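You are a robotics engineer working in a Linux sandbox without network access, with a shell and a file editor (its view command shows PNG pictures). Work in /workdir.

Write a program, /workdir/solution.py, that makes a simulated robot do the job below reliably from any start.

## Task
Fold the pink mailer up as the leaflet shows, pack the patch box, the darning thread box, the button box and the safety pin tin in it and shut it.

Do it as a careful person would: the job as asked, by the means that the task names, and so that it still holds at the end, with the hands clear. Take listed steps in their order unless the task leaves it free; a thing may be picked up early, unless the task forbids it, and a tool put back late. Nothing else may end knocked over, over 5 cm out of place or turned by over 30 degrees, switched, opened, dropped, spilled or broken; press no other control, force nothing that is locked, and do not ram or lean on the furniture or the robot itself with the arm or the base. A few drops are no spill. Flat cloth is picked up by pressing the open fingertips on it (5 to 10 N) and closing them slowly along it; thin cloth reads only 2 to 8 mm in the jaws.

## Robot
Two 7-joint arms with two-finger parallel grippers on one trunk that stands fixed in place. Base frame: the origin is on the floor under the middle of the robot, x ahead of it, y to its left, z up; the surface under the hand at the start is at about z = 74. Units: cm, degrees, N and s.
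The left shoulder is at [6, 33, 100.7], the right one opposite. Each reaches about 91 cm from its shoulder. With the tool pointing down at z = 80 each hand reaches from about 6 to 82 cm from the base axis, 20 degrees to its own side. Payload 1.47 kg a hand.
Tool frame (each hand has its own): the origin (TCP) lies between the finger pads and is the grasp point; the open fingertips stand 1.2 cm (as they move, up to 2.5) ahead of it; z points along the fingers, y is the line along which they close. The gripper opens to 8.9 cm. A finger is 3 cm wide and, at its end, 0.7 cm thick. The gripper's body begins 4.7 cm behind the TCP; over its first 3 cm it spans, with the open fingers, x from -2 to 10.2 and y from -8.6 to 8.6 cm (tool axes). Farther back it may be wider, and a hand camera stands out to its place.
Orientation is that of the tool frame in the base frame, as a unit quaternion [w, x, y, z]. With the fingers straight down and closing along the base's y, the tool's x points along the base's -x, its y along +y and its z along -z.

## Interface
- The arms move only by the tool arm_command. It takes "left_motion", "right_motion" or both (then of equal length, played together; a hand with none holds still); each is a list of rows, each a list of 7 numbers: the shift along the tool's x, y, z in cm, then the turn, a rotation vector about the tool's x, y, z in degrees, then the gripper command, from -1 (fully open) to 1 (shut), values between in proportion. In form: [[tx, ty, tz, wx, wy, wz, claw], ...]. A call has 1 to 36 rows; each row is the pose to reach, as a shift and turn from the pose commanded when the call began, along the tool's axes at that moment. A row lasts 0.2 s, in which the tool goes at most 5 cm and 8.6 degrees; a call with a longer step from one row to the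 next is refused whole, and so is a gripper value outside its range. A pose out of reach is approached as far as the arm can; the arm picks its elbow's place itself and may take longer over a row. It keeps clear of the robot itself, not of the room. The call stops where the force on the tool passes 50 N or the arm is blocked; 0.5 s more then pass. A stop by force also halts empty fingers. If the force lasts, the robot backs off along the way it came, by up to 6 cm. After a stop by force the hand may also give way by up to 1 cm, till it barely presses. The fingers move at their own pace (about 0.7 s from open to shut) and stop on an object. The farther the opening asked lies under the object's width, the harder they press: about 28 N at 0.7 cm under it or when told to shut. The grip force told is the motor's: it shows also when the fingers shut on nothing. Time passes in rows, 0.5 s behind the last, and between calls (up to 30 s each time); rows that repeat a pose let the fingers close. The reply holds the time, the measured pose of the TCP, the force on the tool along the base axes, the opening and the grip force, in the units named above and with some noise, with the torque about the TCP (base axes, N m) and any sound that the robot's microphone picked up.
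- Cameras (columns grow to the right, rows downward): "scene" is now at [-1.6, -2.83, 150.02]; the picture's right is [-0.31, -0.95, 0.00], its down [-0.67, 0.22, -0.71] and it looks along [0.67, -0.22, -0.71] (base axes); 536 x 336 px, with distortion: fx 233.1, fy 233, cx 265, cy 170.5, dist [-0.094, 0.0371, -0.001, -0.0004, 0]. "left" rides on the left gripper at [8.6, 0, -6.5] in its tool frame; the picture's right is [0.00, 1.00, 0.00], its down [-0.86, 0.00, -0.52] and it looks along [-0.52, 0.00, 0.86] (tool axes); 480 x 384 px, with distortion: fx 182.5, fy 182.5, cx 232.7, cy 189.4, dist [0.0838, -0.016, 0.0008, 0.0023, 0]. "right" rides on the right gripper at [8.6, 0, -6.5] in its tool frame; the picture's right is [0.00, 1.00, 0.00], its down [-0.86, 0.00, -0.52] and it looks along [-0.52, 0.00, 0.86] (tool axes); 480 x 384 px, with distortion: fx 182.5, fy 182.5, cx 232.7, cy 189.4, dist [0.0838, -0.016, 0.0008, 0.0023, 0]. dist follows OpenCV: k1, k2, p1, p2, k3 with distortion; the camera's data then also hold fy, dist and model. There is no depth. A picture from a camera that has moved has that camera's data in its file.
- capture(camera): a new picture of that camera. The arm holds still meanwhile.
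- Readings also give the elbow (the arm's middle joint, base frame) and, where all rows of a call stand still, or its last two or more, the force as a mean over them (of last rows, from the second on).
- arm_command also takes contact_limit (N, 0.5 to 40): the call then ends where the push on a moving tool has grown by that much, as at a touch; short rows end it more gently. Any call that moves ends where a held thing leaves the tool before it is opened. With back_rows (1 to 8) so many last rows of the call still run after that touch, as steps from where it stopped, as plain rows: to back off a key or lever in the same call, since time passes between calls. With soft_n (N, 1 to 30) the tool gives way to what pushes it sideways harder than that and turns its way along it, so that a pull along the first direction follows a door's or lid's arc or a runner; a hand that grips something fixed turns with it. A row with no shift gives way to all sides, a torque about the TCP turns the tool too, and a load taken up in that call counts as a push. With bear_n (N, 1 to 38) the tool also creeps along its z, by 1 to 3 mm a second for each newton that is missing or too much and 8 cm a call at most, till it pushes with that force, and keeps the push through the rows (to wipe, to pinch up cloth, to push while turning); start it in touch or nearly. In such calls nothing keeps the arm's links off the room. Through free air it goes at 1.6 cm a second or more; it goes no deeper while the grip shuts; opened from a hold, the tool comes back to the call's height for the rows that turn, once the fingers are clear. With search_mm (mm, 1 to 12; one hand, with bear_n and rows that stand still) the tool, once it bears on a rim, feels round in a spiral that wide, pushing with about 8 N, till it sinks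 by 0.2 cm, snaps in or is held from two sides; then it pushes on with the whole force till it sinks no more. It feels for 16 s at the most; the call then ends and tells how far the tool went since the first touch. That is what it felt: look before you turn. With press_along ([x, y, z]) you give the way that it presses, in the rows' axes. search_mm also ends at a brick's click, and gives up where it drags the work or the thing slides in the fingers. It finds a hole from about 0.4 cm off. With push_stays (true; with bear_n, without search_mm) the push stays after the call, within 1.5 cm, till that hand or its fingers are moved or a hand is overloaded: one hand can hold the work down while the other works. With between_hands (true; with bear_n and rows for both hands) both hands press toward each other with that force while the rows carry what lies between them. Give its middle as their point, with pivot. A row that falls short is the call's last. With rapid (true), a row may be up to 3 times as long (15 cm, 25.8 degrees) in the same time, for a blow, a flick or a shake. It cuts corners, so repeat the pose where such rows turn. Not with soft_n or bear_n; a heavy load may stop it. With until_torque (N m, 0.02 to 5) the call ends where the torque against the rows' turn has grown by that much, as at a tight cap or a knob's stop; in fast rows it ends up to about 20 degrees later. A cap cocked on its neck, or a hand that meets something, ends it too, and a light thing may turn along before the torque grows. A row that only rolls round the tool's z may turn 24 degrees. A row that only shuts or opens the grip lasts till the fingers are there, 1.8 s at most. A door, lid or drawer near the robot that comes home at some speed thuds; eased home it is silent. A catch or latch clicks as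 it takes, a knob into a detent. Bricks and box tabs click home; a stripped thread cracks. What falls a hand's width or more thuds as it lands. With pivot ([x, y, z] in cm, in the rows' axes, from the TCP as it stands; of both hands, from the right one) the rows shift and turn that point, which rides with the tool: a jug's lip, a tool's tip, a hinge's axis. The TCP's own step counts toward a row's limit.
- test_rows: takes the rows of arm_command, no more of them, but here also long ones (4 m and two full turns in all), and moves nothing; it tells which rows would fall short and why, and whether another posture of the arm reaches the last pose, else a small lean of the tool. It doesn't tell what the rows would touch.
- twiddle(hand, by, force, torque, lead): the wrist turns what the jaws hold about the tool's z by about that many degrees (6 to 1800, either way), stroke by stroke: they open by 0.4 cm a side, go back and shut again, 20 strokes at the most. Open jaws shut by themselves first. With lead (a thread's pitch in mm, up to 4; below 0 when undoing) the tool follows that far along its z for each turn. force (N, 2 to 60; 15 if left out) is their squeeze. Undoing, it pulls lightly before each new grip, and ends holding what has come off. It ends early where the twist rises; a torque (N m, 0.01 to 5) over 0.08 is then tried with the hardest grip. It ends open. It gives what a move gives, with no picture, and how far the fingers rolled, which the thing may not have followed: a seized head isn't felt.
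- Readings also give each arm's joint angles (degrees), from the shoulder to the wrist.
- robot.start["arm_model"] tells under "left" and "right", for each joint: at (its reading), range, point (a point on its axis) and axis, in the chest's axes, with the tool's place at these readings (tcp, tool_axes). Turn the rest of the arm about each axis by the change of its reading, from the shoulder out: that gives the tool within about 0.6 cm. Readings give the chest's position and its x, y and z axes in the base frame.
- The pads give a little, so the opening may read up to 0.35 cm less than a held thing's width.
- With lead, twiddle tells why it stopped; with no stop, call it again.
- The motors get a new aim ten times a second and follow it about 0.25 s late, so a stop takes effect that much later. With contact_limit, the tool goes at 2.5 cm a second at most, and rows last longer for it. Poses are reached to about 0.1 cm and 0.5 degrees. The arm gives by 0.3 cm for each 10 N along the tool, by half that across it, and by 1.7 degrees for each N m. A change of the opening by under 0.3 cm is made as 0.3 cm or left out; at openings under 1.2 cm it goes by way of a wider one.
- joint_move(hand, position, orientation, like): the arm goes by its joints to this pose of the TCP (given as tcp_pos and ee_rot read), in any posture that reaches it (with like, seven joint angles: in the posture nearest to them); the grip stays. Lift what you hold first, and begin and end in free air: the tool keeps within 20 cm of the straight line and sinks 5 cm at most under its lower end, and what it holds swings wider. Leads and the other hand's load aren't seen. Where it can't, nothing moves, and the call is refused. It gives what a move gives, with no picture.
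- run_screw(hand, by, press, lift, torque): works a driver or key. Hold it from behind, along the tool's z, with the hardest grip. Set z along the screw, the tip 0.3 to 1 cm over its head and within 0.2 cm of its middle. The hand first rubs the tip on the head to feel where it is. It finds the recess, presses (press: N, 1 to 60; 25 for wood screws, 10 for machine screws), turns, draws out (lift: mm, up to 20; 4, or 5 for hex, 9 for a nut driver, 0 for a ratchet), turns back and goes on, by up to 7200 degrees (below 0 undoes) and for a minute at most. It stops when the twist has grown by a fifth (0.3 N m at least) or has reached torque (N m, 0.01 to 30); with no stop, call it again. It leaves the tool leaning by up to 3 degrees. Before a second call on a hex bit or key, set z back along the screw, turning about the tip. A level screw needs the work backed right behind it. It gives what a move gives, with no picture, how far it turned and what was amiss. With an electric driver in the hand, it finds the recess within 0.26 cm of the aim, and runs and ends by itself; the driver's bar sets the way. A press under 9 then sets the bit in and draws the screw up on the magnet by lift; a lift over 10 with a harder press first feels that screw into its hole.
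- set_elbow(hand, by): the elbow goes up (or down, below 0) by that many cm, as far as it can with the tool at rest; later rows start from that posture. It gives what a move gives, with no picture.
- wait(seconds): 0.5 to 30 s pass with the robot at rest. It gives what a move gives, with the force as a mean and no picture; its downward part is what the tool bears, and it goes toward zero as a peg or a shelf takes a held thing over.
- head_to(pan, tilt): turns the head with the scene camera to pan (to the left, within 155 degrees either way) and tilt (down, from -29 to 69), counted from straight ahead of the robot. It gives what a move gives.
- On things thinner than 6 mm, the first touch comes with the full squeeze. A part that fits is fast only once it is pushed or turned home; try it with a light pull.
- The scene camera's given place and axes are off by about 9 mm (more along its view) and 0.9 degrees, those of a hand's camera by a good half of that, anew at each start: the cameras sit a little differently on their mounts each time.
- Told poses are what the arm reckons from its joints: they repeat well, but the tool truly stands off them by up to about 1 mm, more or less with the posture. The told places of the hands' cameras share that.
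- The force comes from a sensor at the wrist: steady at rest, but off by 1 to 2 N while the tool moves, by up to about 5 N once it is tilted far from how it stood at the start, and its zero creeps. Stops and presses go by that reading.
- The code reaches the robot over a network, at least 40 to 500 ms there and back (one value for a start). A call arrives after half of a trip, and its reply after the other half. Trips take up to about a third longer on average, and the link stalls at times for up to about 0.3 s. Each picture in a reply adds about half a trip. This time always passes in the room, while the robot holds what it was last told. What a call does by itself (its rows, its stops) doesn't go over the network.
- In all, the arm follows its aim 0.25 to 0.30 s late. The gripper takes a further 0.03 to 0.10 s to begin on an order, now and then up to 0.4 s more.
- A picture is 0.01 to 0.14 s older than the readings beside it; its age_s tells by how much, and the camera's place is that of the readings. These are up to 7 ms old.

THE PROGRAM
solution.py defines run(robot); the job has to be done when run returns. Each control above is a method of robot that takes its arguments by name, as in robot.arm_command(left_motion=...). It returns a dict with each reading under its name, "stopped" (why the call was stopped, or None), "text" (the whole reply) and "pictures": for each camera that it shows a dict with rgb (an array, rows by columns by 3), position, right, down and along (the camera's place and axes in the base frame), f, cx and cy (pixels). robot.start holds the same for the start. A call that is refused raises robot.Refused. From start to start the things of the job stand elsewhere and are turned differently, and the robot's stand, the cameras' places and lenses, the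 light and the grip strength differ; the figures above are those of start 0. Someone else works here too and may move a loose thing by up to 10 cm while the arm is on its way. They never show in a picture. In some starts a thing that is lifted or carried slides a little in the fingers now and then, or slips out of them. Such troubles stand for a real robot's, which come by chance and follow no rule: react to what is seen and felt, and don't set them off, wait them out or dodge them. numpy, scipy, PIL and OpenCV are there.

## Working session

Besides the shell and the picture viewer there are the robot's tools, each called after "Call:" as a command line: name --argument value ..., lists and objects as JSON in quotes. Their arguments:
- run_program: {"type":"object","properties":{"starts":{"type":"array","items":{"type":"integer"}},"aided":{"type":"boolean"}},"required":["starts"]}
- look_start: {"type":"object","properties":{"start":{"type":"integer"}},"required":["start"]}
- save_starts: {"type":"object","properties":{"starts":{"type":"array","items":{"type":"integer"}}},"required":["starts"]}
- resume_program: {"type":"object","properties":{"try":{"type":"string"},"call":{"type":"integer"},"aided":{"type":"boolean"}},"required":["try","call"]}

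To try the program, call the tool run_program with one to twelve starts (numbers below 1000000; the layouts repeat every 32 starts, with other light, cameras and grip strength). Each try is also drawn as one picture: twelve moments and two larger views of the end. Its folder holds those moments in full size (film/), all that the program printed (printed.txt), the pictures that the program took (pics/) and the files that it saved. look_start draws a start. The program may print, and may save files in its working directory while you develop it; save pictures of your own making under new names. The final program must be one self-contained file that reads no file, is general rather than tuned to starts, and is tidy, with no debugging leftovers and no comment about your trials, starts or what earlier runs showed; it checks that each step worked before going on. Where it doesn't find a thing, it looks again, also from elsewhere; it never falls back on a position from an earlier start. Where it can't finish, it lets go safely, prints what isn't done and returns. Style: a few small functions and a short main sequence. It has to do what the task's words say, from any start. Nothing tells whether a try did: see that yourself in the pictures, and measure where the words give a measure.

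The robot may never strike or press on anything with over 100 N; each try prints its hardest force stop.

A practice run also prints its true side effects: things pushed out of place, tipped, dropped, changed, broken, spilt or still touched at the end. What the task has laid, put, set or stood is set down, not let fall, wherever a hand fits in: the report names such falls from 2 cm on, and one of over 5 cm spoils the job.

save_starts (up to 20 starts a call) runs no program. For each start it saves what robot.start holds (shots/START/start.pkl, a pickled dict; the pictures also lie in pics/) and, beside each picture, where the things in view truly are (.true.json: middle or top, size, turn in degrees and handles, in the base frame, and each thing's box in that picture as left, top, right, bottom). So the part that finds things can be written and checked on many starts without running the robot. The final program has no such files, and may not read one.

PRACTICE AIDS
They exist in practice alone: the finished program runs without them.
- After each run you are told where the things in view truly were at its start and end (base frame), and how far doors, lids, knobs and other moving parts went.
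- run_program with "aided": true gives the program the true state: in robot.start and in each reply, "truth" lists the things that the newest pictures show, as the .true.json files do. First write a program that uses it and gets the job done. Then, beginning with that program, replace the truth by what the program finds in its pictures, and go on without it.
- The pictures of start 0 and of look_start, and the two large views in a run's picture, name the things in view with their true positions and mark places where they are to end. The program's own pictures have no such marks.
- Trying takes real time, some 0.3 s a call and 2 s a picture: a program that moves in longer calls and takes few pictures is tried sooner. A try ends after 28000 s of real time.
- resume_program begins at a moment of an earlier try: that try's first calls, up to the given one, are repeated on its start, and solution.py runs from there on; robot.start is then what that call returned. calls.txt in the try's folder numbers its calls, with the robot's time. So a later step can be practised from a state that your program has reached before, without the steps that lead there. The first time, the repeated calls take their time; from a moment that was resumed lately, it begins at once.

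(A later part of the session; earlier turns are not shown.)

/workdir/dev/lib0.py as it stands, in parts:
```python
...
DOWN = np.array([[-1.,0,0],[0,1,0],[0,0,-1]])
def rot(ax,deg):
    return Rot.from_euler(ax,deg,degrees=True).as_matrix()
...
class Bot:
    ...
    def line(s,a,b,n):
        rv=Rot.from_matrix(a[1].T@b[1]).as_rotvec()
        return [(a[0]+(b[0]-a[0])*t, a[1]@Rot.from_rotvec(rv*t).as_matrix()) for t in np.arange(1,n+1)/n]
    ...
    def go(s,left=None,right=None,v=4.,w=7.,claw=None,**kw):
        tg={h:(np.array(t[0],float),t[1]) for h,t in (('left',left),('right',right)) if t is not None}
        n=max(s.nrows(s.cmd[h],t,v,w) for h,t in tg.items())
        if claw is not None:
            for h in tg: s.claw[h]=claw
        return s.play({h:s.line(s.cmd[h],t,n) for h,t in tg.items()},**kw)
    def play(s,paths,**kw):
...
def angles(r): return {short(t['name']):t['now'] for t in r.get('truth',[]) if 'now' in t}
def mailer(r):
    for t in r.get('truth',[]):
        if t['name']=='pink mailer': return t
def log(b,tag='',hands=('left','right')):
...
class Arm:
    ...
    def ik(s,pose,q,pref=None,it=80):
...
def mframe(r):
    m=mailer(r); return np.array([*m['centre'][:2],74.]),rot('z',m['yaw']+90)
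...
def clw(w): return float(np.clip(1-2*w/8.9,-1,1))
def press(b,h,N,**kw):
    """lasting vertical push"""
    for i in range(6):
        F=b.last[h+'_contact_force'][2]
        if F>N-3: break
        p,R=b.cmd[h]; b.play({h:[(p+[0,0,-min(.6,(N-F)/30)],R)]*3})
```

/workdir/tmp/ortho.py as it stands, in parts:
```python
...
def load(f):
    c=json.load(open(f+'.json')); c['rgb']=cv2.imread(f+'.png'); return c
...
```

Call:
run_program --starts '[26]' --aided true

```text
start 26: the program ran to its end; ended at 23 s after 14 calls; force stops 0; side effects: kit mailer front is still touched; kit mailer back is still touched; picture: runs/020_start26/film.png
truly, at the start (base frame, cm): pink mailer middle [51.8, 16.8, 74.1], turned -148.0 degrees; patch box middle [54.8, 40.2, 74.8], turned -117.0 degrees; pink mailer inside top [52.0, 16.4, 74.3], turned -148.0 degrees; darning thread box middle [46.1, -29.1, 74.8], turned 55.0 degrees; button box middle [41.2, 49.2, 74.8], turned -132.0 degrees; safety pin tin middle [57.7, -25.0, 74.8], turned -22.0 degrees; pink mailer right lid wing middle [51.8, -4.1, 74.1], turned to 0.0 degrees (shut 90.0, open 0.0); pink mailer right back ear middle [46.9, 3.3, 74.1], turned to 0.0 degrees (shut 90.0, open 0.0); pink mailer right inner wall middle [33.6, 5.4, 74.1], turned to 0.0 degrees (shut 90.0, open 0.0); pink mailer right wall top middle [37.1, 7.6, 74.1], turned to 0.0 degrees (shut 90.0, open 0.0); pink mailer lid middle [61.2, 1.6, 74.1], turned to -0.0 degrees (shut 90.0, open 0.0); pink mailer tuck flap middle [65.7, -5.6, 74.1], turned to -0.0 degrees (shut 90.0, open 0.0); pink mailer right outer wall middle [40.6, 9.8, 74.1], turned to -0.0 degrees (shut 90.0, open 0.0); pink mailer right front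 ear middle [37.6, 18.3, 74.1], turned to -0.0 degrees (shut 90.0, open 0.0); pink mailer back wall middle [56.6, 9.1, 74.1], turned to -0.0 degrees (shut 90.0, open 0.0); pink mailer front wall middle [47.1, 24.4, 74.1], turned to 0.0 degrees (shut 90.0, open 0.0)
truly, at the end (base frame, cm): pink mailer middle [52.7, 16.3, 74.2], turned -149.0 degrees; patch box middle [54.8, 40.2, 74.8], turned -117.0 degrees; pink mailer inside top [53.0, 15.9, 74.4], turned -149.0 degrees; darning thread box middle [46.1, -29.1, 74.8], turned 55.0 degrees; button box middle [41.2, 49.2, 74.8], turned -132.0 degrees; safety pin tin middle [57.7, -25.0, 74.8], turned -22.0 degrees; pink mailer back wall middle [57.4, 8.6, 74.1], turned to 0.6 degrees (shut 90.0, open 0.0); pink mailer front wall middle [48.1, 24.0, 74.4], turned to 2.1 degrees (shut 90.0, open 0.0); pink mailer lid middle [62.0, 1.0, 74.2], turned to 0.1 degrees (shut 90.0, open 0.0); pink mailer right back ear middle [47.7, 2.9, 74.2], turned to 0.2 degrees (shut 90.0, open 0.0); pink mailer right front ear middle [38.5, 18.0, 74.4], turned to 0.0 degrees (shut 90.0, open 0.0); pink mailer right lid wing middle [52.5, -4.6, 74.2], turned to 0.1 degrees (shut 90.0, open 0.0); pink mailer left front ear middle [57.8, 29.7, 74.4], turned to -0.0 degrees (shut 90.0, open 0.0); pink mailer left back ear middle [67.0, 14.5, 74.2], turned to 0.1 degrees (shut 90.0, open 0.0); pink mailer right outer wall middle [41.4, 9.5, 74.2], turned to 0.2 degrees (shut 90.0, open 0.0); pink mailer left lid wing middle [71.4, 6.8, 74.2], turned to 0.1 degrees (shut 90.0, open 0.0)
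truly, parts that move: pink mailer right lid wing turns from 90 (shut) to 0 (open) degrees: 0 at the start, 0 to 0.1 on the way, 0.1 at the end; pink mailer right back ear turns from 90 (shut) to 0 (open) degrees: 0 at the start, 0 to 0.2 on the way, 0.2 at the end; pink mailer right inner wall turns from 90 (shut) to 0 (open) degrees: 0 at the start, 0 to 0 on the way, 0 at the end; pink mailer right wall top turns from 90 (shut) to 0 (open) degrees: 0 at the start, 0 to 0 on the way, 0 at the end; pink mailer lid turns from 90 (shut) to 0 (open) degrees: -0 at the start, -0 to 0.1 on the way, 0.1 at the end; pink mailer tuck flap turns from 90 (shut) to 0 (open) degrees: -0 at the start, -0 to -0 on the way, -0 at the end; pink mailer right outer wall turns from 90 (shut) to 0 (open) degrees: -0 at the start, -0 to 0.2 on the way, 0.2 at the end; pink mailer right front ear turns from 90 (shut) to 0 (open) degrees: -0 at the start, -0 to -0 on the way, 0 at the end
press    L[43.97 25.72 78.47] F[-0.2  0.1 -0.2] R[55.11  6.1  76.63] F[-5.3 -5.8 20. ]  M[51.9, 16.9, 74.2] -148.0 0
table [-0.34 -1.67  3.6 ] tq -33.0 0.0 -0.0 [51.9, 16.9, 74.2] 0 4.99
pre [-7.17  0.23  6.5 ] tq -48.3 -0.0 -0.0 [51.9, 16.9, 74.2] 0 5.15
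up [-7.07  0.76 -0.3 ] tq 11.5 1.8 2.6 [51.9, 16.8, 74.4] 3 5.12
up [0.33 0.15 0.  ] tq -4.8 0.7 -0.0 [51.9, 16.8, 74.2] 0 4.96
up [-9.28  0.25  0.3 ] tq -0.4 1.1 0.9 [52.3, 16.7, 74.2] 1 5.18
up [-17.26   1.82   0.5 ] tq 4.1 2.0 0.6 [52.7, 16.3, 74.2] 1 5.41
```

```bash
cd /workdir; cat > dev/e6.py <<'EOF'
def run(robot):
    b=Bot(robot); M,Q=mframe(b.last)
    R0=rot('z',120)@DOWN
    spot=M+Q@[-2,-1,0]; spot[2]=74.3
    out=[]
    def touch(R,w,pt):
        pose=lambda z:(spot+[0,0,z]-R@pt,R)
        b.go(left=pose(1.2),claw=clw(w)); b.go(left=pose(.5),v=.4)
        b.play({'left':[pose(.5)]*3}); F0=b.last['left_contact_force'][2]
        zs=[]
        for z in (0.15,0,-.15,-.3,-.45,-.6,-.75,-.9):
            b.play({'left':[pose(z)]*3}); F=b.last['left_contact_force'][2]-F0
            p,Rm=b.pose('left'); 
            if F>2.5: break
        print(w,'dir',-Rm[2].round(4),'supp %.3f'%(p[2]-74.3),'vs pt %.3f'%((p+Rm@pt)[2]-74.3),'F %.1f'%F,b.last['left_width'])
        b.go(left=pose(1.2))
    b.go(left=(spot+[0,0,10],R0),claw=1)
    for roll in (0,5,10,20,30,45,-10,-30):
        touch(R0@rot('y',roll),0,np.array([-1.5*np.sign(roll),0,2.43]))
    for lean in (5,10,20,30,40):
        touch(R0@rot('x',lean),0,np.array([0,.65,2.43]) if (R0@rot('x',lean))[2,1]<0 else np.array([0,-.65,2.43]))
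    b.go(left=(spot+[0,0,4.5],R0@rot('y',0)),claw=clw(3))
    b.go(right=(b.cmd['right'][0],b.cmd['right'][1]))
EOF
cat dev/lib0.py dev/e6.py > solution.py
```

```text
(no output)
```

Call:
run_program --starts '[26]' --aided true

```text
start 26: the program ran to its end; ended at 120 s after 98 calls; force stops 0; side effects: none; picture: runs/021_start26/film.png
truly, at the start (base frame, cm): pink mailer middle [51.8, 16.8, 74.1], turned -148.0 degrees; patch box middle [54.8, 40.2, 74.8], turned -117.0 degrees; pink mailer inside top [52.0, 16.4, 74.3], turned -148.0 degrees; darning thread box middle [46.1, -29.1, 74.8], turned 55.0 degrees; button box middle [41.2, 49.2, 74.8], turned -132.0 degrees; safety pin tin middle [57.7, -25.0, 74.8], turned -22.0 degrees; pink mailer right lid wing middle [51.8, -4.1, 74.1], turned to 0.0 degrees (shut 90.0, open 0.0); pink mailer right back ear middle [46.9, 3.3, 74.1], turned to 0.0 degrees (shut 90.0, open 0.0); pink mailer right inner wall middle [33.6, 5.4, 74.1], turned to 0.0 degrees (shut 90.0, open 0.0); pink mailer right wall top middle [37.1, 7.6, 74.1], turned to 0.0 degrees (shut 90.0, open 0.0); pink mailer lid middle [61.2, 1.6, 74.1], turned to -0.0 degrees (shut 90.0, open 0.0); pink mailer tuck flap middle [65.7, -5.6, 74.1], turned to -0.0 degrees (shut 90.0, open 0.0); pink mailer right outer wall middle [40.6, 9.8, 74.1], turned to -0.0 degrees (shut 90.0, open 0.0); pink mailer right front ear middle [37.6, 18.3, 74.1], turned to -0.0 degrees (shut 90.0, open 0.0); pink mailer back wall middle [56.6, 9.1, 74.1], turned to -0.0 degrees (shut 90.0, open 0.0); pink mailer front wall middle [47.1, 24.4, 74.1], turned to 0.0 degrees (shut 90.0, open 0.0)
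truly, at the end (base frame, cm): pink mailer middle [51.8, 16.8, 74.1], turned -148.0 degrees; patch box middle [54.8, 40.2, 74.8], turned -117.0 degrees; pink mailer inside top [52.0, 16.4, 74.3], turned -148.0 degrees; darning thread box middle [46.1, -29.1, 74.8], turned 55.0 degrees; button box middle [41.2, 49.2, 74.8], turned -132.0 degrees; safety pin tin middle [57.7, -25.0, 74.8], turned -22.0 degrees; pink mailer front wall middle [47.1, 24.4, 74.2], turned to 0.0 degrees (shut 90.0, open 0.0); pink mailer back wall middle [56.6, 9.1, 74.1], turned to 0.0 degrees (shut 90.0, open 0.0); pink mailer right outer wall middle [40.6, 9.8, 74.2], turned to 0.0 degrees (shut 90.0, open 0.0); pink mailer right front ear middle [37.6, 18.3, 74.2], turned to 0.0 degrees (shut 90.0, open 0.0); pink mailer left front ear middle [56.7, 30.2, 74.2], turned to 0.0 degrees (shut 90.0, open 0.0); pink mailer left outer wall middle [63.0, 23.7, 74.2], turned to 0.0 degrees (shut 90.0, open 0.0); pink mailer right back ear middle [46.9, 3.3, 74.2], turned to 0.0 degrees (shut 90.0, open 0.0); pink mailer left back ear middle [66.1, 15.2, 74.2], turned to 0.0 degrees (shut 90.0, open 0.0); pink mailer right wall top middle [37.1, 7.6, 74.2], turned to -0.0 degrees (shut 90.0, open 0.0); pink mailer left wall top middle [66.6, 25.9, 74.2], turned to -0.0 degrees (shut 90.0, open 0.0)
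truly, parts that move: pink mailer right lid wing turns from 90 (shut) to 0 (open) degrees: 0 at the start, 0 to 0 on the way, 0 at the end; pink mailer right back ear turns from 90 (shut) to 0 (open) degrees: 0 at the start, 0 to 0 on the way, 0 at the end; pink mailer right inner wall turns from 90 (shut) to 0 (open) degrees: 0 at the start, 0 to 0 on the way, -0 at the end; pink mailer right wall top turns from 90 (shut) to 0 (open) degrees: 0 at the start, 0 to 0 on the way, -0 at the end; pink mailer lid turns from 90 (shut) to 0 (open) degrees: -0 at the start, -0 to -0 on the way, -0 at the end; pink mailer tuck flap turns from 90 (shut) to 0 (open) degrees: -0 at the start, -0 to -0 on the way, -0 at the end; pink mailer right outer wall turns from 90 (shut) to 0 (open) degrees: -0 at the start, -0 to -0 on the way, 0 at the end; pink mailer right front ear turns from 90 (shut) to 0 (open) degrees: -0 at the start, -0 to -0 on the way, 0 at the end
0 dir [-0. -0.  1.] supp 2.450 vs pt 0.020 F 3.2 0.0
0 dir [-0.09  0.    1.  ] supp 2.560 vs pt 0.007 F 3.5 0.0
0 dir [-0.17  0.    0.98] supp 2.650 vs pt -0.004 F 3.4 0.0
0 dir [-0.34  0.    0.94] supp 2.790 vs pt -0.007 F 3.4 0.0
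0 dir [-0.5   0.    0.87] supp 2.850 vs pt -0.004 F 4.1 0.0
0 dir [-0.71  0.    0.7 ] supp 2.770 vs pt -0.005 F 3.2 0.0
0 dir [ 0.17 -0.    0.99] supp 2.650 vs pt 0.000 F 5.1 0.0
0 dir [ 0.5  -0.    0.87] supp 2.850 vs pt -0.004 F 4.8 0.0
0 dir [-0.    0.09  1.  ] supp 2.430 vs pt -0.048 F 3.6 0.0
0 dir [-0.    0.17  0.99] supp 2.440 vs pt -0.065 F 5.3 0.0
0 dir [-0.01  0.34  0.94] supp 2.400 vs pt -0.106 F 4.9 0.0
0 dir [0.   0.5  0.87] supp 2.320 vs pt -0.109 F 5.2 0.0
0 dir [0.   0.64 0.77] supp 2.190 vs pt -0.089 F 5.6 0.0
```

```bash
cd /workdir; cat tmp/ortho.py; cat dev/mont.py; ls shots/0 shots/0/pics; python3 -c "
import pickle;d=pickle.load(open('shots/0/start.pkl','rb'));print(d.keys());print({k:(v if k!='rgb' else v.shape) for k,v in d['pictures']['scene'].items()}); print(d['arm_model'])"; head -c 1500 shots/0/pics/000_scene.true.json
```

```text
import json,numpy as np,cv2
def load(f):
    c=json.load(open(f+'.json')); c['rgb']=cv2.imread(f+'.png'); return c
def proj(c,P):
    d=P-np.array(c['position']); z=d@np.array(c['along']); x=d@np.array(c['right'])/z; y=d@np.array(c['down'])/z
    k1,k2,p1,p2,k3=c['dist']; r=x*x+y*y; g=1+k1*r+k2*r*r+k3*r**3
    return np.stack([c['f']*(x*g+2*p1*x*y+p2*(r+2*x*x))+c['cx'], c['fy']*(y*g+p1*(r+2*y*y)+2*p2*x*y)+c['cy']],-1)
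S=30
X,Y=np.meshgrid(np.arange(32,-15,-1/S),np.arange(28,-28,-1/S),indexing='ij')
P=np.stack([X+41.8,Y-5,X*0+74.28],-1)
out=[]
for n in ['011','014']:
    c=load(f'runs/004_start31/pics/{n}_left'); uv=proj(c,P).astype('f4')
    o=cv2.remap(c['rgb'],uv[...,0],uv[...,1],cv2.INTER_CUBIC); out.append(o)
g=[o.max(-1)>90 for o in out]
o=np.where((g[1]&(X>5))[...,None]|~g[0][...,None],out[1],out[0]); o=out[1].copy()
for x in range(-14,32,2):
    r=int((32-x)*S); cv2.line(o,(0,r),(o.shape[1],r),(255,255,0) if x%10==0 else (120,120,120),1); cv2.putText(o,str(x),(2,r-2),0,.5,(0,255,255))
for y in range(-26,28,2):
    r=int((28-y)*S); cv2.line(o,(r,0),(r,o.shape[0]),(255,255,0) if y%10==0 else (120,120,120),1); cv2.putText(o,str(y),(r,14),0,.5,(0,255,255))
cv2.imwrite('tmp/o.png',o)
import sys,numpy as np
from PIL import Image, ImageDraw
# usage: mont.py out cols scale files...
out,cols,sc=sys.argv[1],int(sys.argv[2]),float(sys.argv[3]); fs=sys.argv[4:]
ims=[]
for f in fs:
    im=Image.open(f).convert('RGB')
    if 'left' in f.split('/')[-1] or 'right' in f.split('/')[-1]: im=im.rotate(180)
    im=im.resize((int(im.width*sc),int(im.height*sc)),Image.LANCZOS); ImageDraw.Draw(im).text((3,3),f.split('/')[-1][:-4],fill=(255,255,0)); ims.append(im)
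w=max(i.width for i in ims); h=max(i.height for i in ims); rows=(len(ims)+cols-1)//cols
M=Image.new('RGB',(w*cols,h*rows))
for k,i in enumerate(ims): M.paste(i,(k%cols*w,k//cols*h))
M.save(out)
shots/0:
pics
start.pkl

shots/0/pics:
000_left.json
000_left.png
000_left.true.json
000_right.json
000_right.png
000_right.true.json
000_scene.json
000_scene.png
000_scene.true.json
dict_keys(['stopped', 'text', 'clock', 'left_tcp_pos', 'left_ee_rot', 'left_contact_force', 'left_torque', 'left_width', 'left_gripper_force', 'left_joint angles', 'left_elbow', 'right_tcp_pos', 'right_ee_rot', 'right_contact_force', 'right_torque', 'right_width', 'right_gripper_force', 'right_joint angles', 'right_elbow', 'chest position', 'chest axes', 'head pan, tilt', 'pictures', 'arm_model'])
{'position': array([ -1.6 ,  -2.83, 150.02]), 'right': array([-0.312 , -0.9501,  0.    ]), 'down': array([-0.6703,  0.2202, -0.7086]), 'along': array([ 0.6733, -0.2211, -0.7056]), 'f': 233.1, 'cx': 265.0, 'cy': 170.5, 'fy': 233.0, 'dist': array([-0.094 ,  0.0371, -0.001 , -0.0004,  0.    ]), 'model': 'radial', 'age_s': 0.027, 'rgb': (336, 536, 3)}
{'left': {'at': [38.85, -17.72, -14.72, 119.29, -4.52, 77.9, -154.19], 'range': [[-175.0, 175.0], [-116.0, 118.0], [-175.0, 175.0], [-3.0, 181.0], [-175.0, 175.0], [-95.0, 178.0], [-175.0, 175.0]], 'point': [[6.0, 33.0, 0.0], [6.0, 33.0, 0.0], [-0.94, 38.59, 27.91], [3.66, 36.6, 29.46], [35.55, 21.9, 29.84], [35.55, 21.9, 29.84], [42.39, 18.59, 20.14]], 'axis': [[0.0, 0.0, -1.0], [0.6273, 0.7788, 0.0], [0.237, -0.1909, -0.9526], [0.4182, 0.905, -0.0773], [-0.8807, 0.4249, 0.2093], [0.4344, 0.9007, -0.0002], [-0.0003, 0.0004, 1.0]], 'slides': [False, False, False, False, False, False, False], 'tcp': [42.4, 18.58, 5.17], 'tool_axes': [[-1.0, -0.0011, -0.0003], [-0.0011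, 1.0, -0.0004], [0.0003, -0.0004, -1.0]]}, 'right': {'at': [71.85, -19.78, -57.74, 118.62, -17.39, 72.88, -159.05], 'range': [[-175.0, 175.0], [-116.0, 118.0], [-175.0, 175.0], [-3.0, 181.0], [-175.0, 175.0], [-95.0, 178.0], [-175.0, 175.0]], 'point': [[6.0, -33.0, 0.0], [6.0, -33.0, 0.0], [2.91, -42.42, 27.57], [7.95, -41.3, 28.52], [41.39, -30.98, 25.58], [41.39, -30.98, 25.58], [48.51, -28.26, 15.9]], 'axis': [[0.0, 0.0, 1.0], [-0.9502, 0.3115, 0.0], [-0.1054, -0.3216, 0.941], [-0.2594, 0.9224, 0.2861], [0.8932, 0.3418, -0.2922], [-0.3573, 0.934, 0.0004], [0.0019, 0.0011, -1.0]], 'slides': [False, False, False, False, False, False, False], 'tcp': [48.54, -28.24, 0.92], 'tool_axes': [[-1.0, 0.0002, -0.0019], [0.0002, 1.0, 0.0011], [0.0019, 0.0011, -1.0]]}}
{"time_s": 0.0, "things": [{"name": "pink mailer", "centre": [56.8, -5.0, 74.1], "size": [18.6, 10.3, 0.3], "yaw": -90.0, "tilt": 0, "foot_top_z": [74.0, 74.3], "box": [194, 190, 246, 223]}, {"name": "patch box", "centre": [69.4, 27.9, 74.8], "size": [9.0, 5.2, 1.6], "yaw": 165.0, "tilt": 0, "foot_top_z": [74.0, 75.6], "box": [124, 190, 143, 210]}, {"name": "pink mailer inside", "top": [57.2, -5.0, 74.3], "size": [14.2, 7.6], "yaw": -90.0}, {"name": "darning thread box", "centre": [56.3, -39.1, 74.8], "size": [8.5, 5.0, 1.7], "yaw": -70.0, "tilt": 0, "foot_top_z": [74.0, 75.7], "box": [288, 177, 310, 195]}, {"name": "button box", "centre": [52.5, 28.9, 74.8], "size": [7.0, 4.4, 1.6], "yaw": -16.0, "tilt": 0, "foot_top_z": [74.0, 75.6], "box": [118, 226, 139, 246]}, {"name": "safety pin tin", "centre": [67.7, -34.7, 74.8], "size": [4.8, 4.8, 1.6], "yaw": -20.0, "tilt": 0, "foot_top_z": [74.0, 75.6], "box": [275, 165, 285, 175]}, {"name": "pink mailer right inner wall", "centre": [56.8, -26.5, 74.1], "handles": [[56.8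, -29.5, 74.1]], "moves": "turns", "axis": [-1.0, 0.0, 0.0], "pivot": [56.8, -22.7, 74.1], "now": 0.0, "shut_open": [90.0, 0.0], "box": [259, 183, 283, 204]}, {"name": "pink mailer right wall top", "centre": [56.8, -22.4, 74.1], "moves": "turns", "axis": [-1.0, 0.0, 0.0], "pivot": [56.8, -22.0, 74.1], "now": 0.0, "shut_open": [90.0, 0.0], "box": [257, 186, 266, 204]}, {"name": "pink mailer right front ear", "centre": [48.0, -16.3, 74.1], "handles": [[48.3, -17.9, 7
```

```bash
cd /workdir; cat > tmp/top.py <<'EOF'
import json,numpy as np,cv2,sys
def load(f):
    c=json.load(open(f+'.json')); c['rgb']=cv2.imread(f+'.png'); return c
def proj(c,P):
    d=P-np.array(c['position']); z=d@np.array(c['along']); x=d@np.array(c['right'])/z; y=d@np.array(c['down'])/z
    k1,k2,p1,p2,k3=c['dist']; r=x*x+y*y; g=1+k1*r+k2*r*r+k3*r**3
    return np.stack([c['f']*(x*g+2*p1*x*y+p2*(r+2*x*x))+c['cx'], c['fy']*(y*g+p1*(r+2*y*y)+2*p2*x*y)+c['cy']],-1)
S=2.4
X,Y=np.meshgrid(np.arange(115,5,-1/S),np.arange(80,-80,-1/S),indexing='ij')
for k in (0,1):
    ims=[]
    for n in range(16*k,16*k+16):
        c=load(f'shots/{n}/pics/000_scene'); uv=proj(c,np.stack([X,Y,X*0+74.1],-1)).astype('f4')
        o=cv2.remap(c['rgb'],uv[...,0],uv[...,1],cv2.INTER_LINEAR)
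        for x in (30,50,70,90): r=int((115-x)*S); cv2.line(o,(0,r),(8,r),(0,255,255),1); cv2.circle(o,(int(80*S),r),1,(0,255,255),-1)
        for t in json.load(open(f'shots/{n}/pics/000_scene.true.json'))['things']:
            if 'mailer' not in t['name']: cv2.circle(o,(int((80-t['centre'][1])*S),int((115-t['centre'][0])*S)),3,(0,0,255),-1)
        cv2.putText(o,str(n),(2,14),0,.5,(0,255,255)); ims.append(o)
    cv2.imwrite(f'tmp/top{k}.png',np.vstack([np.hstack(ims[i:i+4]) for i in range(0,16,4)]))
EOF
python3 tmp/top.py
```

```text
(no output)
```

View /workdir/tmp/top0.png

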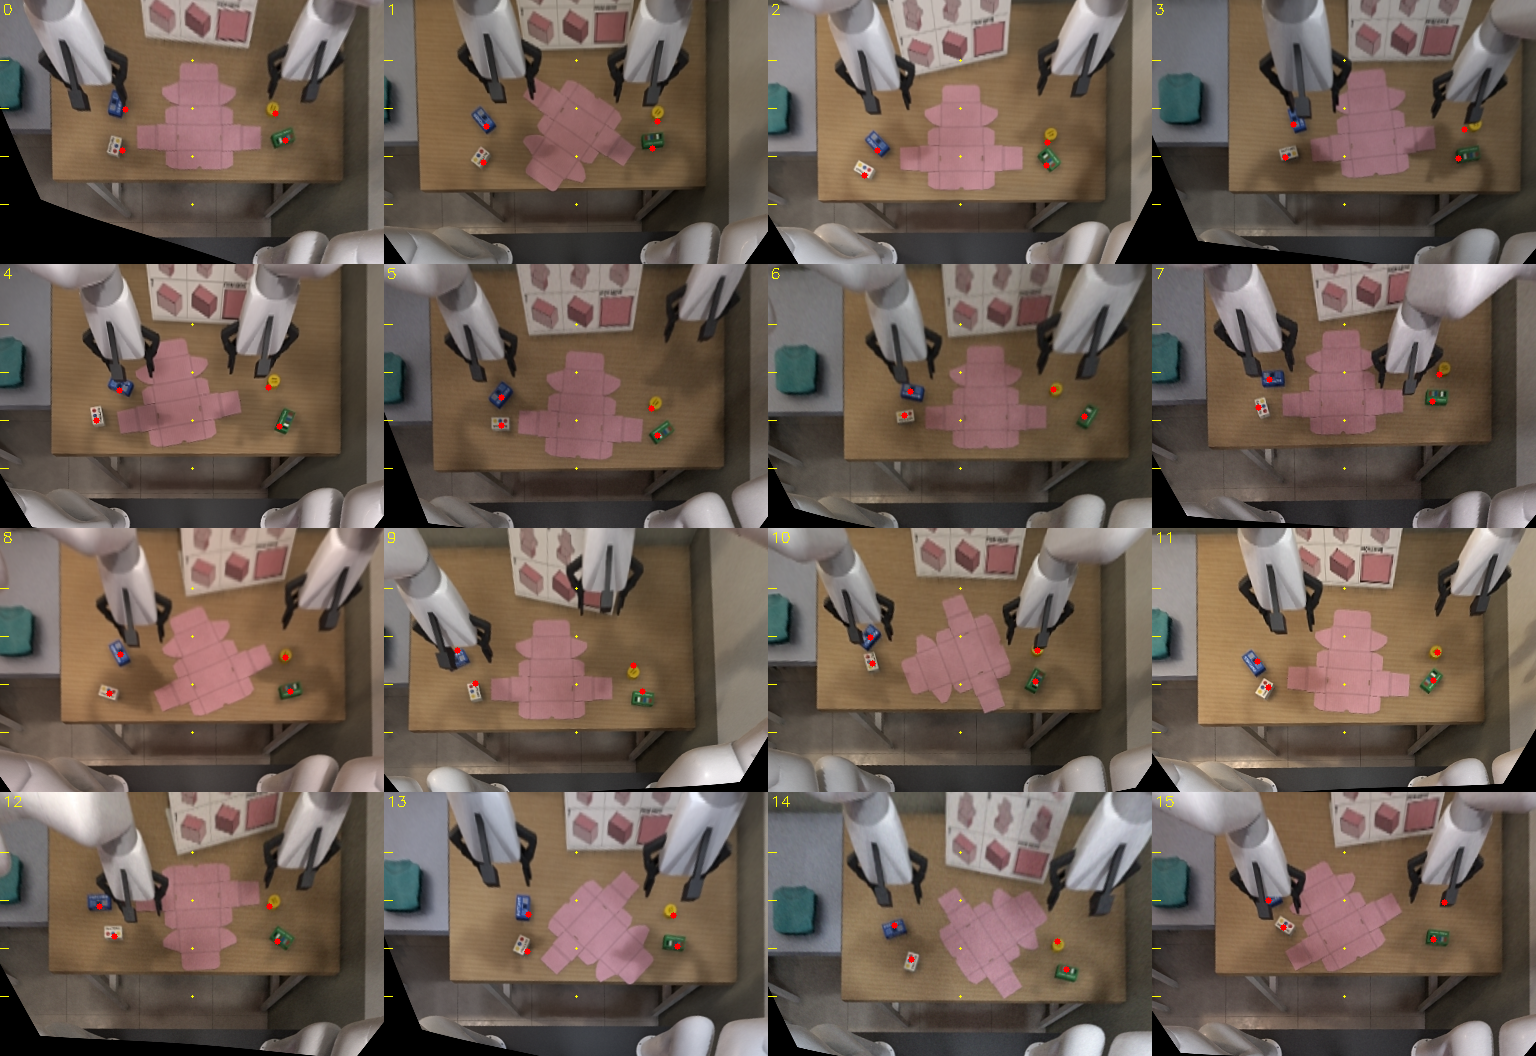

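View /workdir/tmp/top1.png

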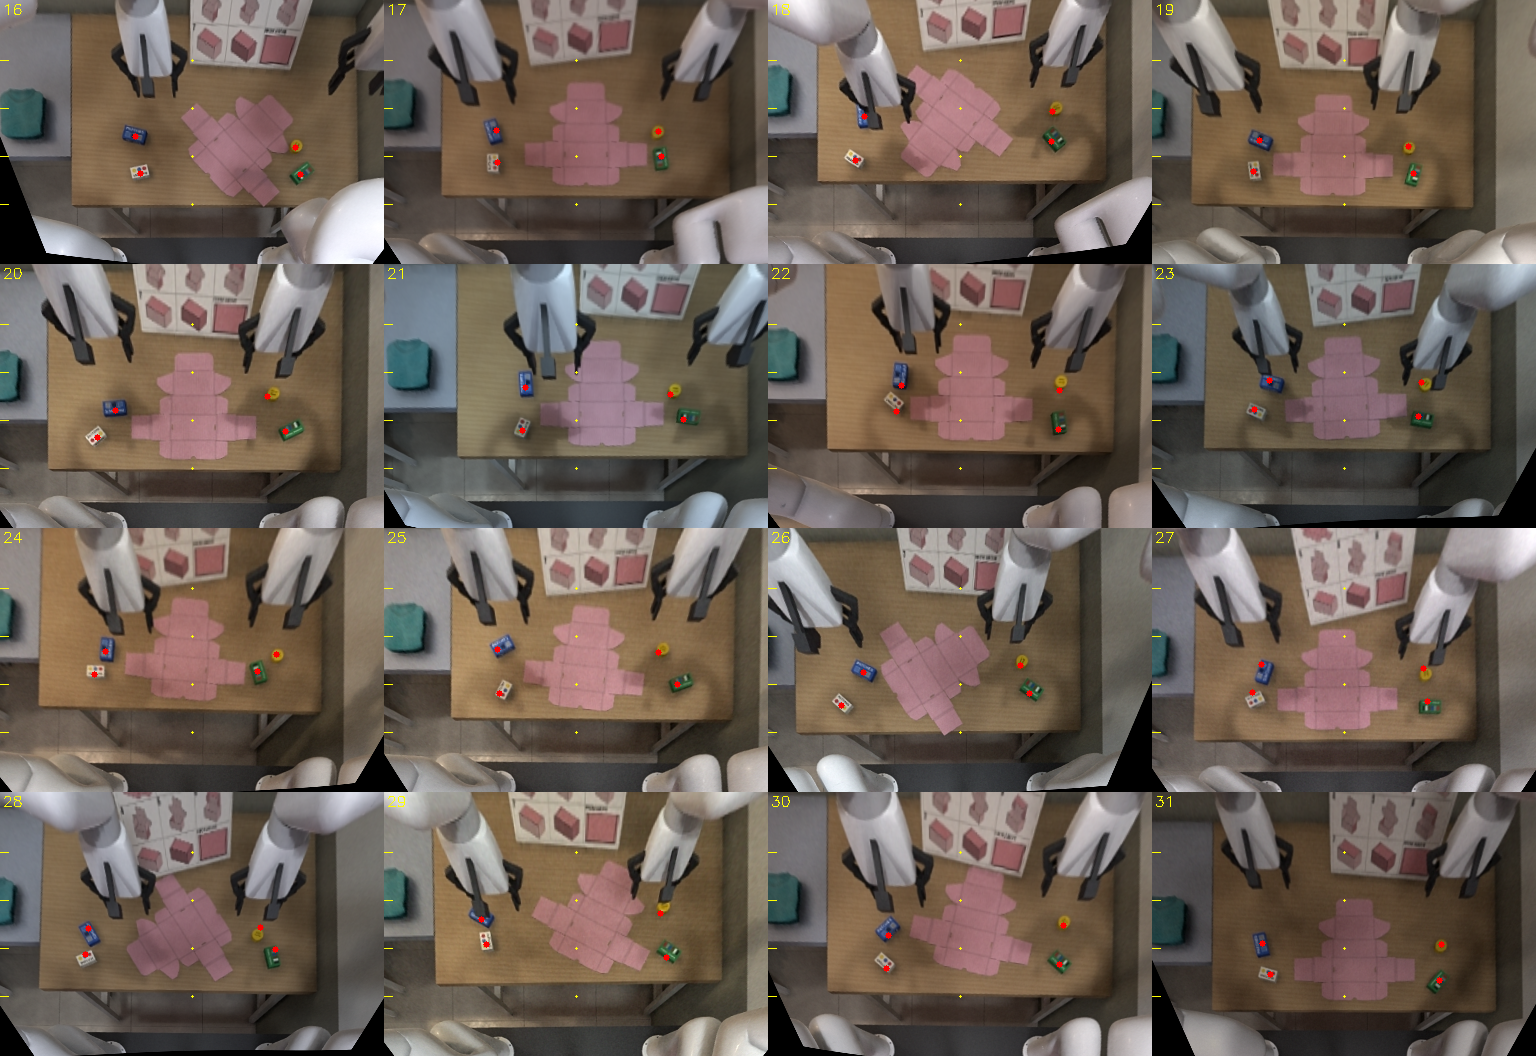

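```bash
cd /workdir; cat > dev/e7.py <<'EOF'
def run(robot):
    b=Bot(robot); M,Q=mframe(b.last)
    R=rot('z',20)@DOWN
    b.go(right=([45,-45,105],DOWN))
    b.go(left=(M+[0,0,6],R),claw=-1); b.go(left=(M+[0,0,1.5],R),v=.5); press(b,'left',14); log(b,'press',['left'])
    p=b.cmd['left'][0]; b.go(left=(p+[-12,0,0],R),v=1); log(b,'drag',['left'])
    b.go(left=(p+[-12,0,15],R))
    M,Q=mframe(b.last)
    H=M+Q@[-5.13,0,.15]
    def pt(a,w=.3,r=5.2,y=5,yaw=-40):
        z=np.array([np.cos(np.radians(yaw)),np.sin(np.radians(yaw)),0]); x=np.array([z[1],-z[0],0])*SG; Rl=np.stack([x,np.cross(z,x),z],1)
        F=Q@rot('y',a); R=F@Rl
        return (H+F@[-r,y,0]-R[:,2]*1.5,R,clw(w))
    global SG
    A=Arm(robot.start['arm_model']['left'])
    for SG in (1,-1):
        q=np.array(b.last['left_joint angles'])
        for a in (90,60,30,0,30,60,90,120,140):
            q,e=A.ik(pt(a),q); print(SG,a,q.round(0),round(e,2))
    SG=-1
    def meas(a):
        F=Q.T@b.last['left_contact_force']; T=Q.T@b.last['left_torque']*100; p=Q.T@(np.array(b.last['left_tcp_pos'])-mailer(b.last)['centre'])-[-5.13,0,0]
        A=angles(b.last)
        print(a,F,'tq %.1f'%(-(T+np.cross(p,F))[1]),A.get('fW'),A.get('bW'),mailer(b.last)['centre'],mailer(b.last)['tilt'],b.last['left_width'])
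    p,R,c=pt(0,4,11,10); b.go(left=(p+[0,0,14],R),claw=c); b.go(left=(p,R)); meas('pre'); print(b.last['left_joint angles'])
    b.go(left=pt(0,4),v=1); meas('in'); b.go(left=pt(0),claw=1); meas('grip')
    cur=0
    for a in [10,20,30,20,10,30,45,30,20,60,50,40,30,60,75,90,80,70,60,50,70,90,105,120,110,100,90,80,70,90,120,135,120,110,100,90,80,70,60,80]:
        n=int(np.ceil(abs(a-cur)/5)); b.play({'left':[pt(q)[:2] for q in np.linspace(cur,a,n+1)[1:]]+[pt(a)[:2]]*3}); cur=a
        if b.last['stopped']: print(b.last['stopped']); break
        meas(a)
    b.go(left=b.cmd['left'],claw=-1)
    for i in range(3):
        b.last=robot.wait(seconds=10); log(b,'rel',[])
EOF
cat dev/lib0.py dev/e7.py > solution.py
```

```text
(no output)
```

Call:
run_program --starts '[0]' --aided true

```text
start 0: the program crashed; ended at 26 s after 13 calls; force stops 0; side effects: none; picture: runs/022_start0/film.png
truly, at the start (base frame, cm): pink mailer middle [56.8, -5.0, 74.1], turned -90.0 degrees; patch box middle [69.4, 27.9, 74.8], turned 165.0 degrees; pink mailer inside top [57.2, -5.0, 74.3], turned -90.0 degrees; darning thread box middle [56.3, -39.1, 74.8], turned -70.0 degrees; button box middle [52.5, 28.9, 74.8], turned -16.0 degrees; safety pin tin middle [67.7, -34.7, 74.8], turned -20.0 degrees; pink mailer right inner wall middle [56.8, -26.5, 74.1], turned to 0.0 degrees (shut 90.0, open 0.0); pink mailer right wall top middle [56.8, -22.4, 74.1], turned to 0.0 degrees (shut 90.0, open 0.0); pink mailer right front ear middle [48.0, -16.3, 74.1], turned to -0.0 degrees (shut 90.0, open 0.0); pink mailer right outer wall middle [56.8, -18.2, 74.1], turned to -0.0 degrees (shut 90.0, open 0.0); pink mailer left front ear middle [47.9, 6.3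, 74.1], turned to -0.0 degrees (shut 90.0, open 0.0); pink mailer right back ear middle [65.7, -16.3, 74.1], turned to 0.0 degrees (shut 90.0, open 0.0); pink mailer left inner wall middle [56.8, 16.5, 74.1], turned to 0.0 degrees (shut 90.0, open 0.0); pink mailer left wall top middle [56.8, 12.4, 74.1], turned to 0.0 degrees (shut 90.0, open 0.0); pink mailer front wall middle [47.8, -5.0, 74.1], turned to -0.0 degrees (shut 90.0, open 0.0); pink mailer left outer wall middle [56.8, 8.2, 74.1], turned to -0.0 degrees (shut 90.0, open 0.0)
truly, at the end (base frame, cm): pink mailer middle [48.3, -6.1, 74.2], turned -93.0 degrees; patch box middle [69.4, 27.9, 74.8], turned 165.0 degrees; pink mailer inside top [48.7, -6.1, 74.3], turned -93.0 degrees; darning thread box middle [56.3, -39.1, 74.8], turned -70.0 degrees; button box middle [52.5, 28.9, 74.8], turned -16.0 degrees; safety pin tin middle [67.7, -34.7, 74.8], turned -20.0 degrees; pink mailer left front ear middle [40.0, 5.6, 74.2], turned to 0.4 degrees (shut 90.0, open 0.0); pink mailer front wall middle [39.4, -5.7, 74.2], turned to 0.0 degrees (shut 90.0, open 0.0); pink mailer left outer wall middle [49.0, 7.1, 74.2], turned to 0.0 degrees (shut 90.0, open 0.0); pink mailer left wall top middle [49.2, 11.2, 74.2], turned to -0.0 degrees (shut 90.0, open 0.0); pink mailer left inner wall middle [49.4, 15.3, 74.2], turned to -0.0 degrees (shut 90.0, open 0.0); pink mailer right front ear middle [38.9, -17.0, 74.2], turned to 0.0 degrees (shut 90.0, open 0.0); pink mailer left back ear middle [57.7, 4.7, 74.2], turned to 0.0 degrees (shut 90.0, open 0.0); pink mailer back wall middle [57.3, -6.6, 74.2], turned to 0.0 degrees (shut 90.0, open 0.0); pink mailer right outer wall middle [47.7, -19.3, 74.2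], turned to 0.0 degrees (shut 90.0, open 0.0); pink mailer right wall top middle [47.5, -23.5, 74.2], turned to 0.0 degrees (shut 90.0, open 0.0)
truly, parts that move: pink mailer right inner wall turns from 90 (shut) to 0 (open) degrees: 0 at the start, 0 to 0 on the way, -0 at the end; pink mailer right wall top turns from 90 (shut) to 0 (open) degrees: 0 at the start, 0 to 0 on the way, 0 at the end; pink mailer right front ear turns from 90 (shut) to 0 (open) degrees: -0 at the start, -0 to -0 on the way, 0 at the end; pink mailer right outer wall turns from 90 (shut) to 0 (open) degrees: -0 at the start, -0 to 0.1 on the way, 0 at the end; pink mailer left front ear turns from 90 (shut) to 0 (open) degrees: -0 at the start, -0 to 0.4 on the way, 0.4 at the end; pink mailer right back ear turns from 90 (shut) to 0 (open) degrees: 0 at the start, 0 to 0.3 on the way, 0.3 at the end; pink mailer left inner wall turns from 90 (shut) to 0 (open) degrees: 0 at the start, 0 to 0 on the way, -0 at the end; pink mailer left wall top turns from 90 (shut) to 0 (open) degrees: 0 at the start, 0 to 0 on the way, -0 at the end

1 30 [ 167.  116.  -48.  153.  173.   50. -127.] 9.24
1 60 [ 138.  116.  -76.  155.  161.   94. -112.] 0.0
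1 90 [ 103.  115.  -97.  137.  146.  128. -100.] 0.0
1 120 [ 78. 107. -99. 109. 139. 143. -89.] 0.0
1 140 [ 63. 102. -94.  87. 137. 147. -77.] 0.0
-1 90 [ -54.  102.   85.  131.  -90.   56. -173.] 14.0
-1 60 [ -56.   82.   73.  144. -135.   34. -173.] 0.0
-1 30 [ -64.  100.   57.  153. -173.   48. -173.] 8.88
-1 0 [  48.   48.    2.  153. -173.  110.  -89.] 0.0
-1 30 [  61.   19.  -15.  156. -173.   61.  -64.] 5.47
-1 60 [ -35.   41.   66.  135. -173.   11. -100.] 0.0
-1 90 [ -14.   46.   44.  105. -161.  -29.  -92.] 0.0
-1 120 [   5.   69.   28.   60. -158.  -69.  -74.] 0.0
-1 140 [ 21.  97. -30.  14. -98. -93. -62.] 6.38
SHORT left 3.9 [75.6, 42.4, -7.4, 167.2, -150.2, 113.7, -71.2] ["left hand out of reach, approached as far as the arm can: row 3 (row 3: the arm would meet the robot's body; short by 0.4 cm and 0.0 degrees)"]
pre [ 0.2  -0.09  0.1 ] tq -1.0 0.0 0.0 [48.3, -6.1, 74.2] 0 3.97
[75.6, 42.4, -7.4, 167.2, -150.2, 113.7, -71.2]
SHORT left 8.5 [75.5, 42.6, -7.5, 167.0, -150.3, 113.6, -71.2] ["left hand out of reach, approached as far as the arm can: row 1 (row 1: the arm would meet the robot's body; short by 0.8 cm and 0.0 degrees)"]
in [ 0.21 -0.19  0.2 ] tq -3.2 0.0 0.0 [48.3, -6.1, 74.2] 0 3.97
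SHORT left 8.5 [75.5, 42.6, -7.5, 167.0, -150.3, 113.6, -71.2] ["left hand out of reach, approached as far as the arm can: row 1 (row 1: the arm would meet the robot's body; short by 2.8 cm and 0.0 degrees)"]
grip [ 0.41 -0.18  0.2 ] tq -3.9 0.0 0.0 [48.3, -6.1, 74.2] 0 0.0
Traceback (most recent call last):
  File "solution.py", line 132, in run
    n=int(np.ceil(abs(a-cur)/5)); b.play({'left':[pt(q)[:2] for q in np.linspace(cur,a,n+1)[1:]]+[pt(a)[:2]]*3}); cur=a
                                  ~~~~~~^^^^^^^^^^^^^^^^^^^^^^^^^^^^^^^^^^^^^^^^^^^^^^^^^^^^^^^^^^^^^^^^^^^^^^^^
  File "solution.py", line 34, in play
    s.last=s.r.arm_command(**a,**kw)
           ~~~~~~~~~~~~~~~^^^^^^^^^^
Refused: row 1 steps farther than a row can; nothing moved
```

View /workdir/runs/022_start0/film.png

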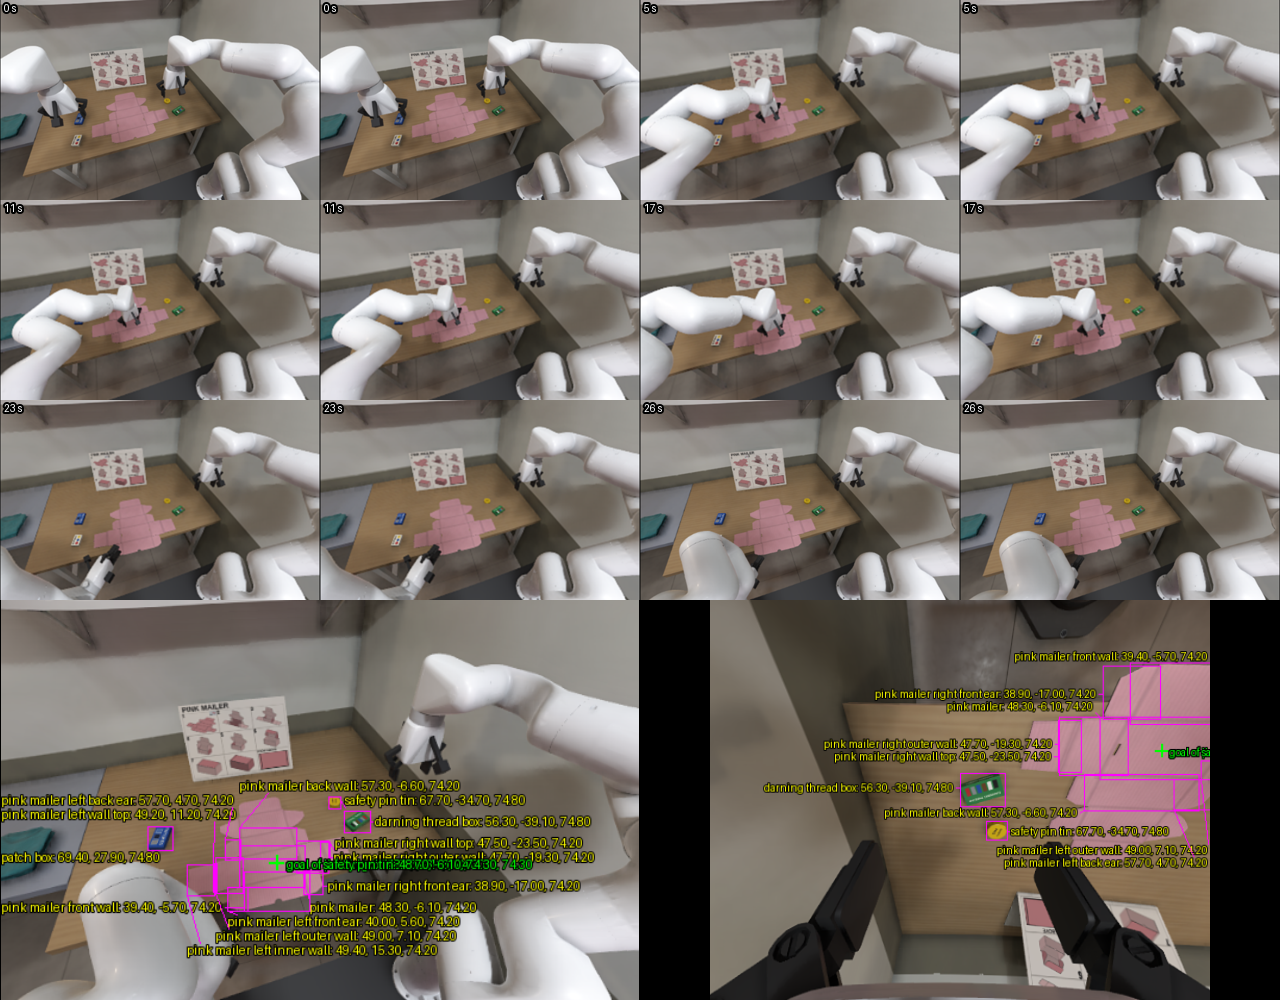

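```bash
cd /workdir; head -12 runs/022_start0/printed.txt; ls runs/022_start0 runs/022_start0/film; python3 -c "
from PIL import Image
import glob
for f in sorted(glob.glob('runs/022_start0/film/*'))[:20]: print(f,Image.open(f).size)"
```

```text
press    L[56.88 -5.18 75.5 ] F[-3.9  2.1 11.6]  M[56.9, -5.0, 74.1] -90.0 0
drag     L[45.22 -5.08 75.3 ] F[3.1 0.7 6.7]  M[48.4, -6.1, 74.1] -93.0 0
TEXT stopped in row 3 (left hand): the held thing left the tool; the commanded pose is now the measured one
1 90 [  30.   16.    2.  132.   76.   35. -127.] 0.0
1 60 [ 112.   30.  -69.  146.  134.   44. -173.] 0.0
1 30 [ 141.   76.  -62.  155.  173.   57. -173.] 8.79
1 0 [173. 116. -22. 131. 173.  -5. -98.] 27.62
1 30 [ 167.  116.  -48.  153.  173.   50. -127.] 9.24
1 60 [ 138.  116.  -76.  155.  161.   94. -112.] 0.0
1 90 [ 103.  115.  -97.  137.  146.  128. -100.] 0.0
1 120 [ 78. 107. -99. 109. 139. 143. -89.] 0.0
1 140 [ 63. 102. -94.  87. 137. 147. -77.] 0.0
runs/022_start0:
calls.txt
film
film.png
pics
printed.txt
solution.py

runs/022_start0/film:
00_0s.png
01_0s.png
02_5s.png
03_5s.png
04_11s.png
05_11s.png
06_17s.png
07_17s.png
08_23s.png
09_23s.png
10_26s.png
11_26s.png
runs/022_start0/film/00_0s.png (640, 400)
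runs/022_start0/film/01_0s.png (640, 400)
runs/022_start0/film/02_5s.png (640, 400)
runs/022_start0/film/03_5s.png (640, 400)
runs/022_start0/film/04_11s.png (640, 400)
runs/022_start0/film/05_11s.png (640, 400)
runs/022_start0/film/06_17s.png (640, 400)
runs/022_start0/film/07_17s.png (640, 400)
runs/022_start0/film/08_23s.png (640, 400)
runs/022_start0/film/09_23s.png (640, 400)
runs/022_start0/film/10_26s.png (640, 400)
runs/022_start0/film/11_26s.png (640, 400)
```

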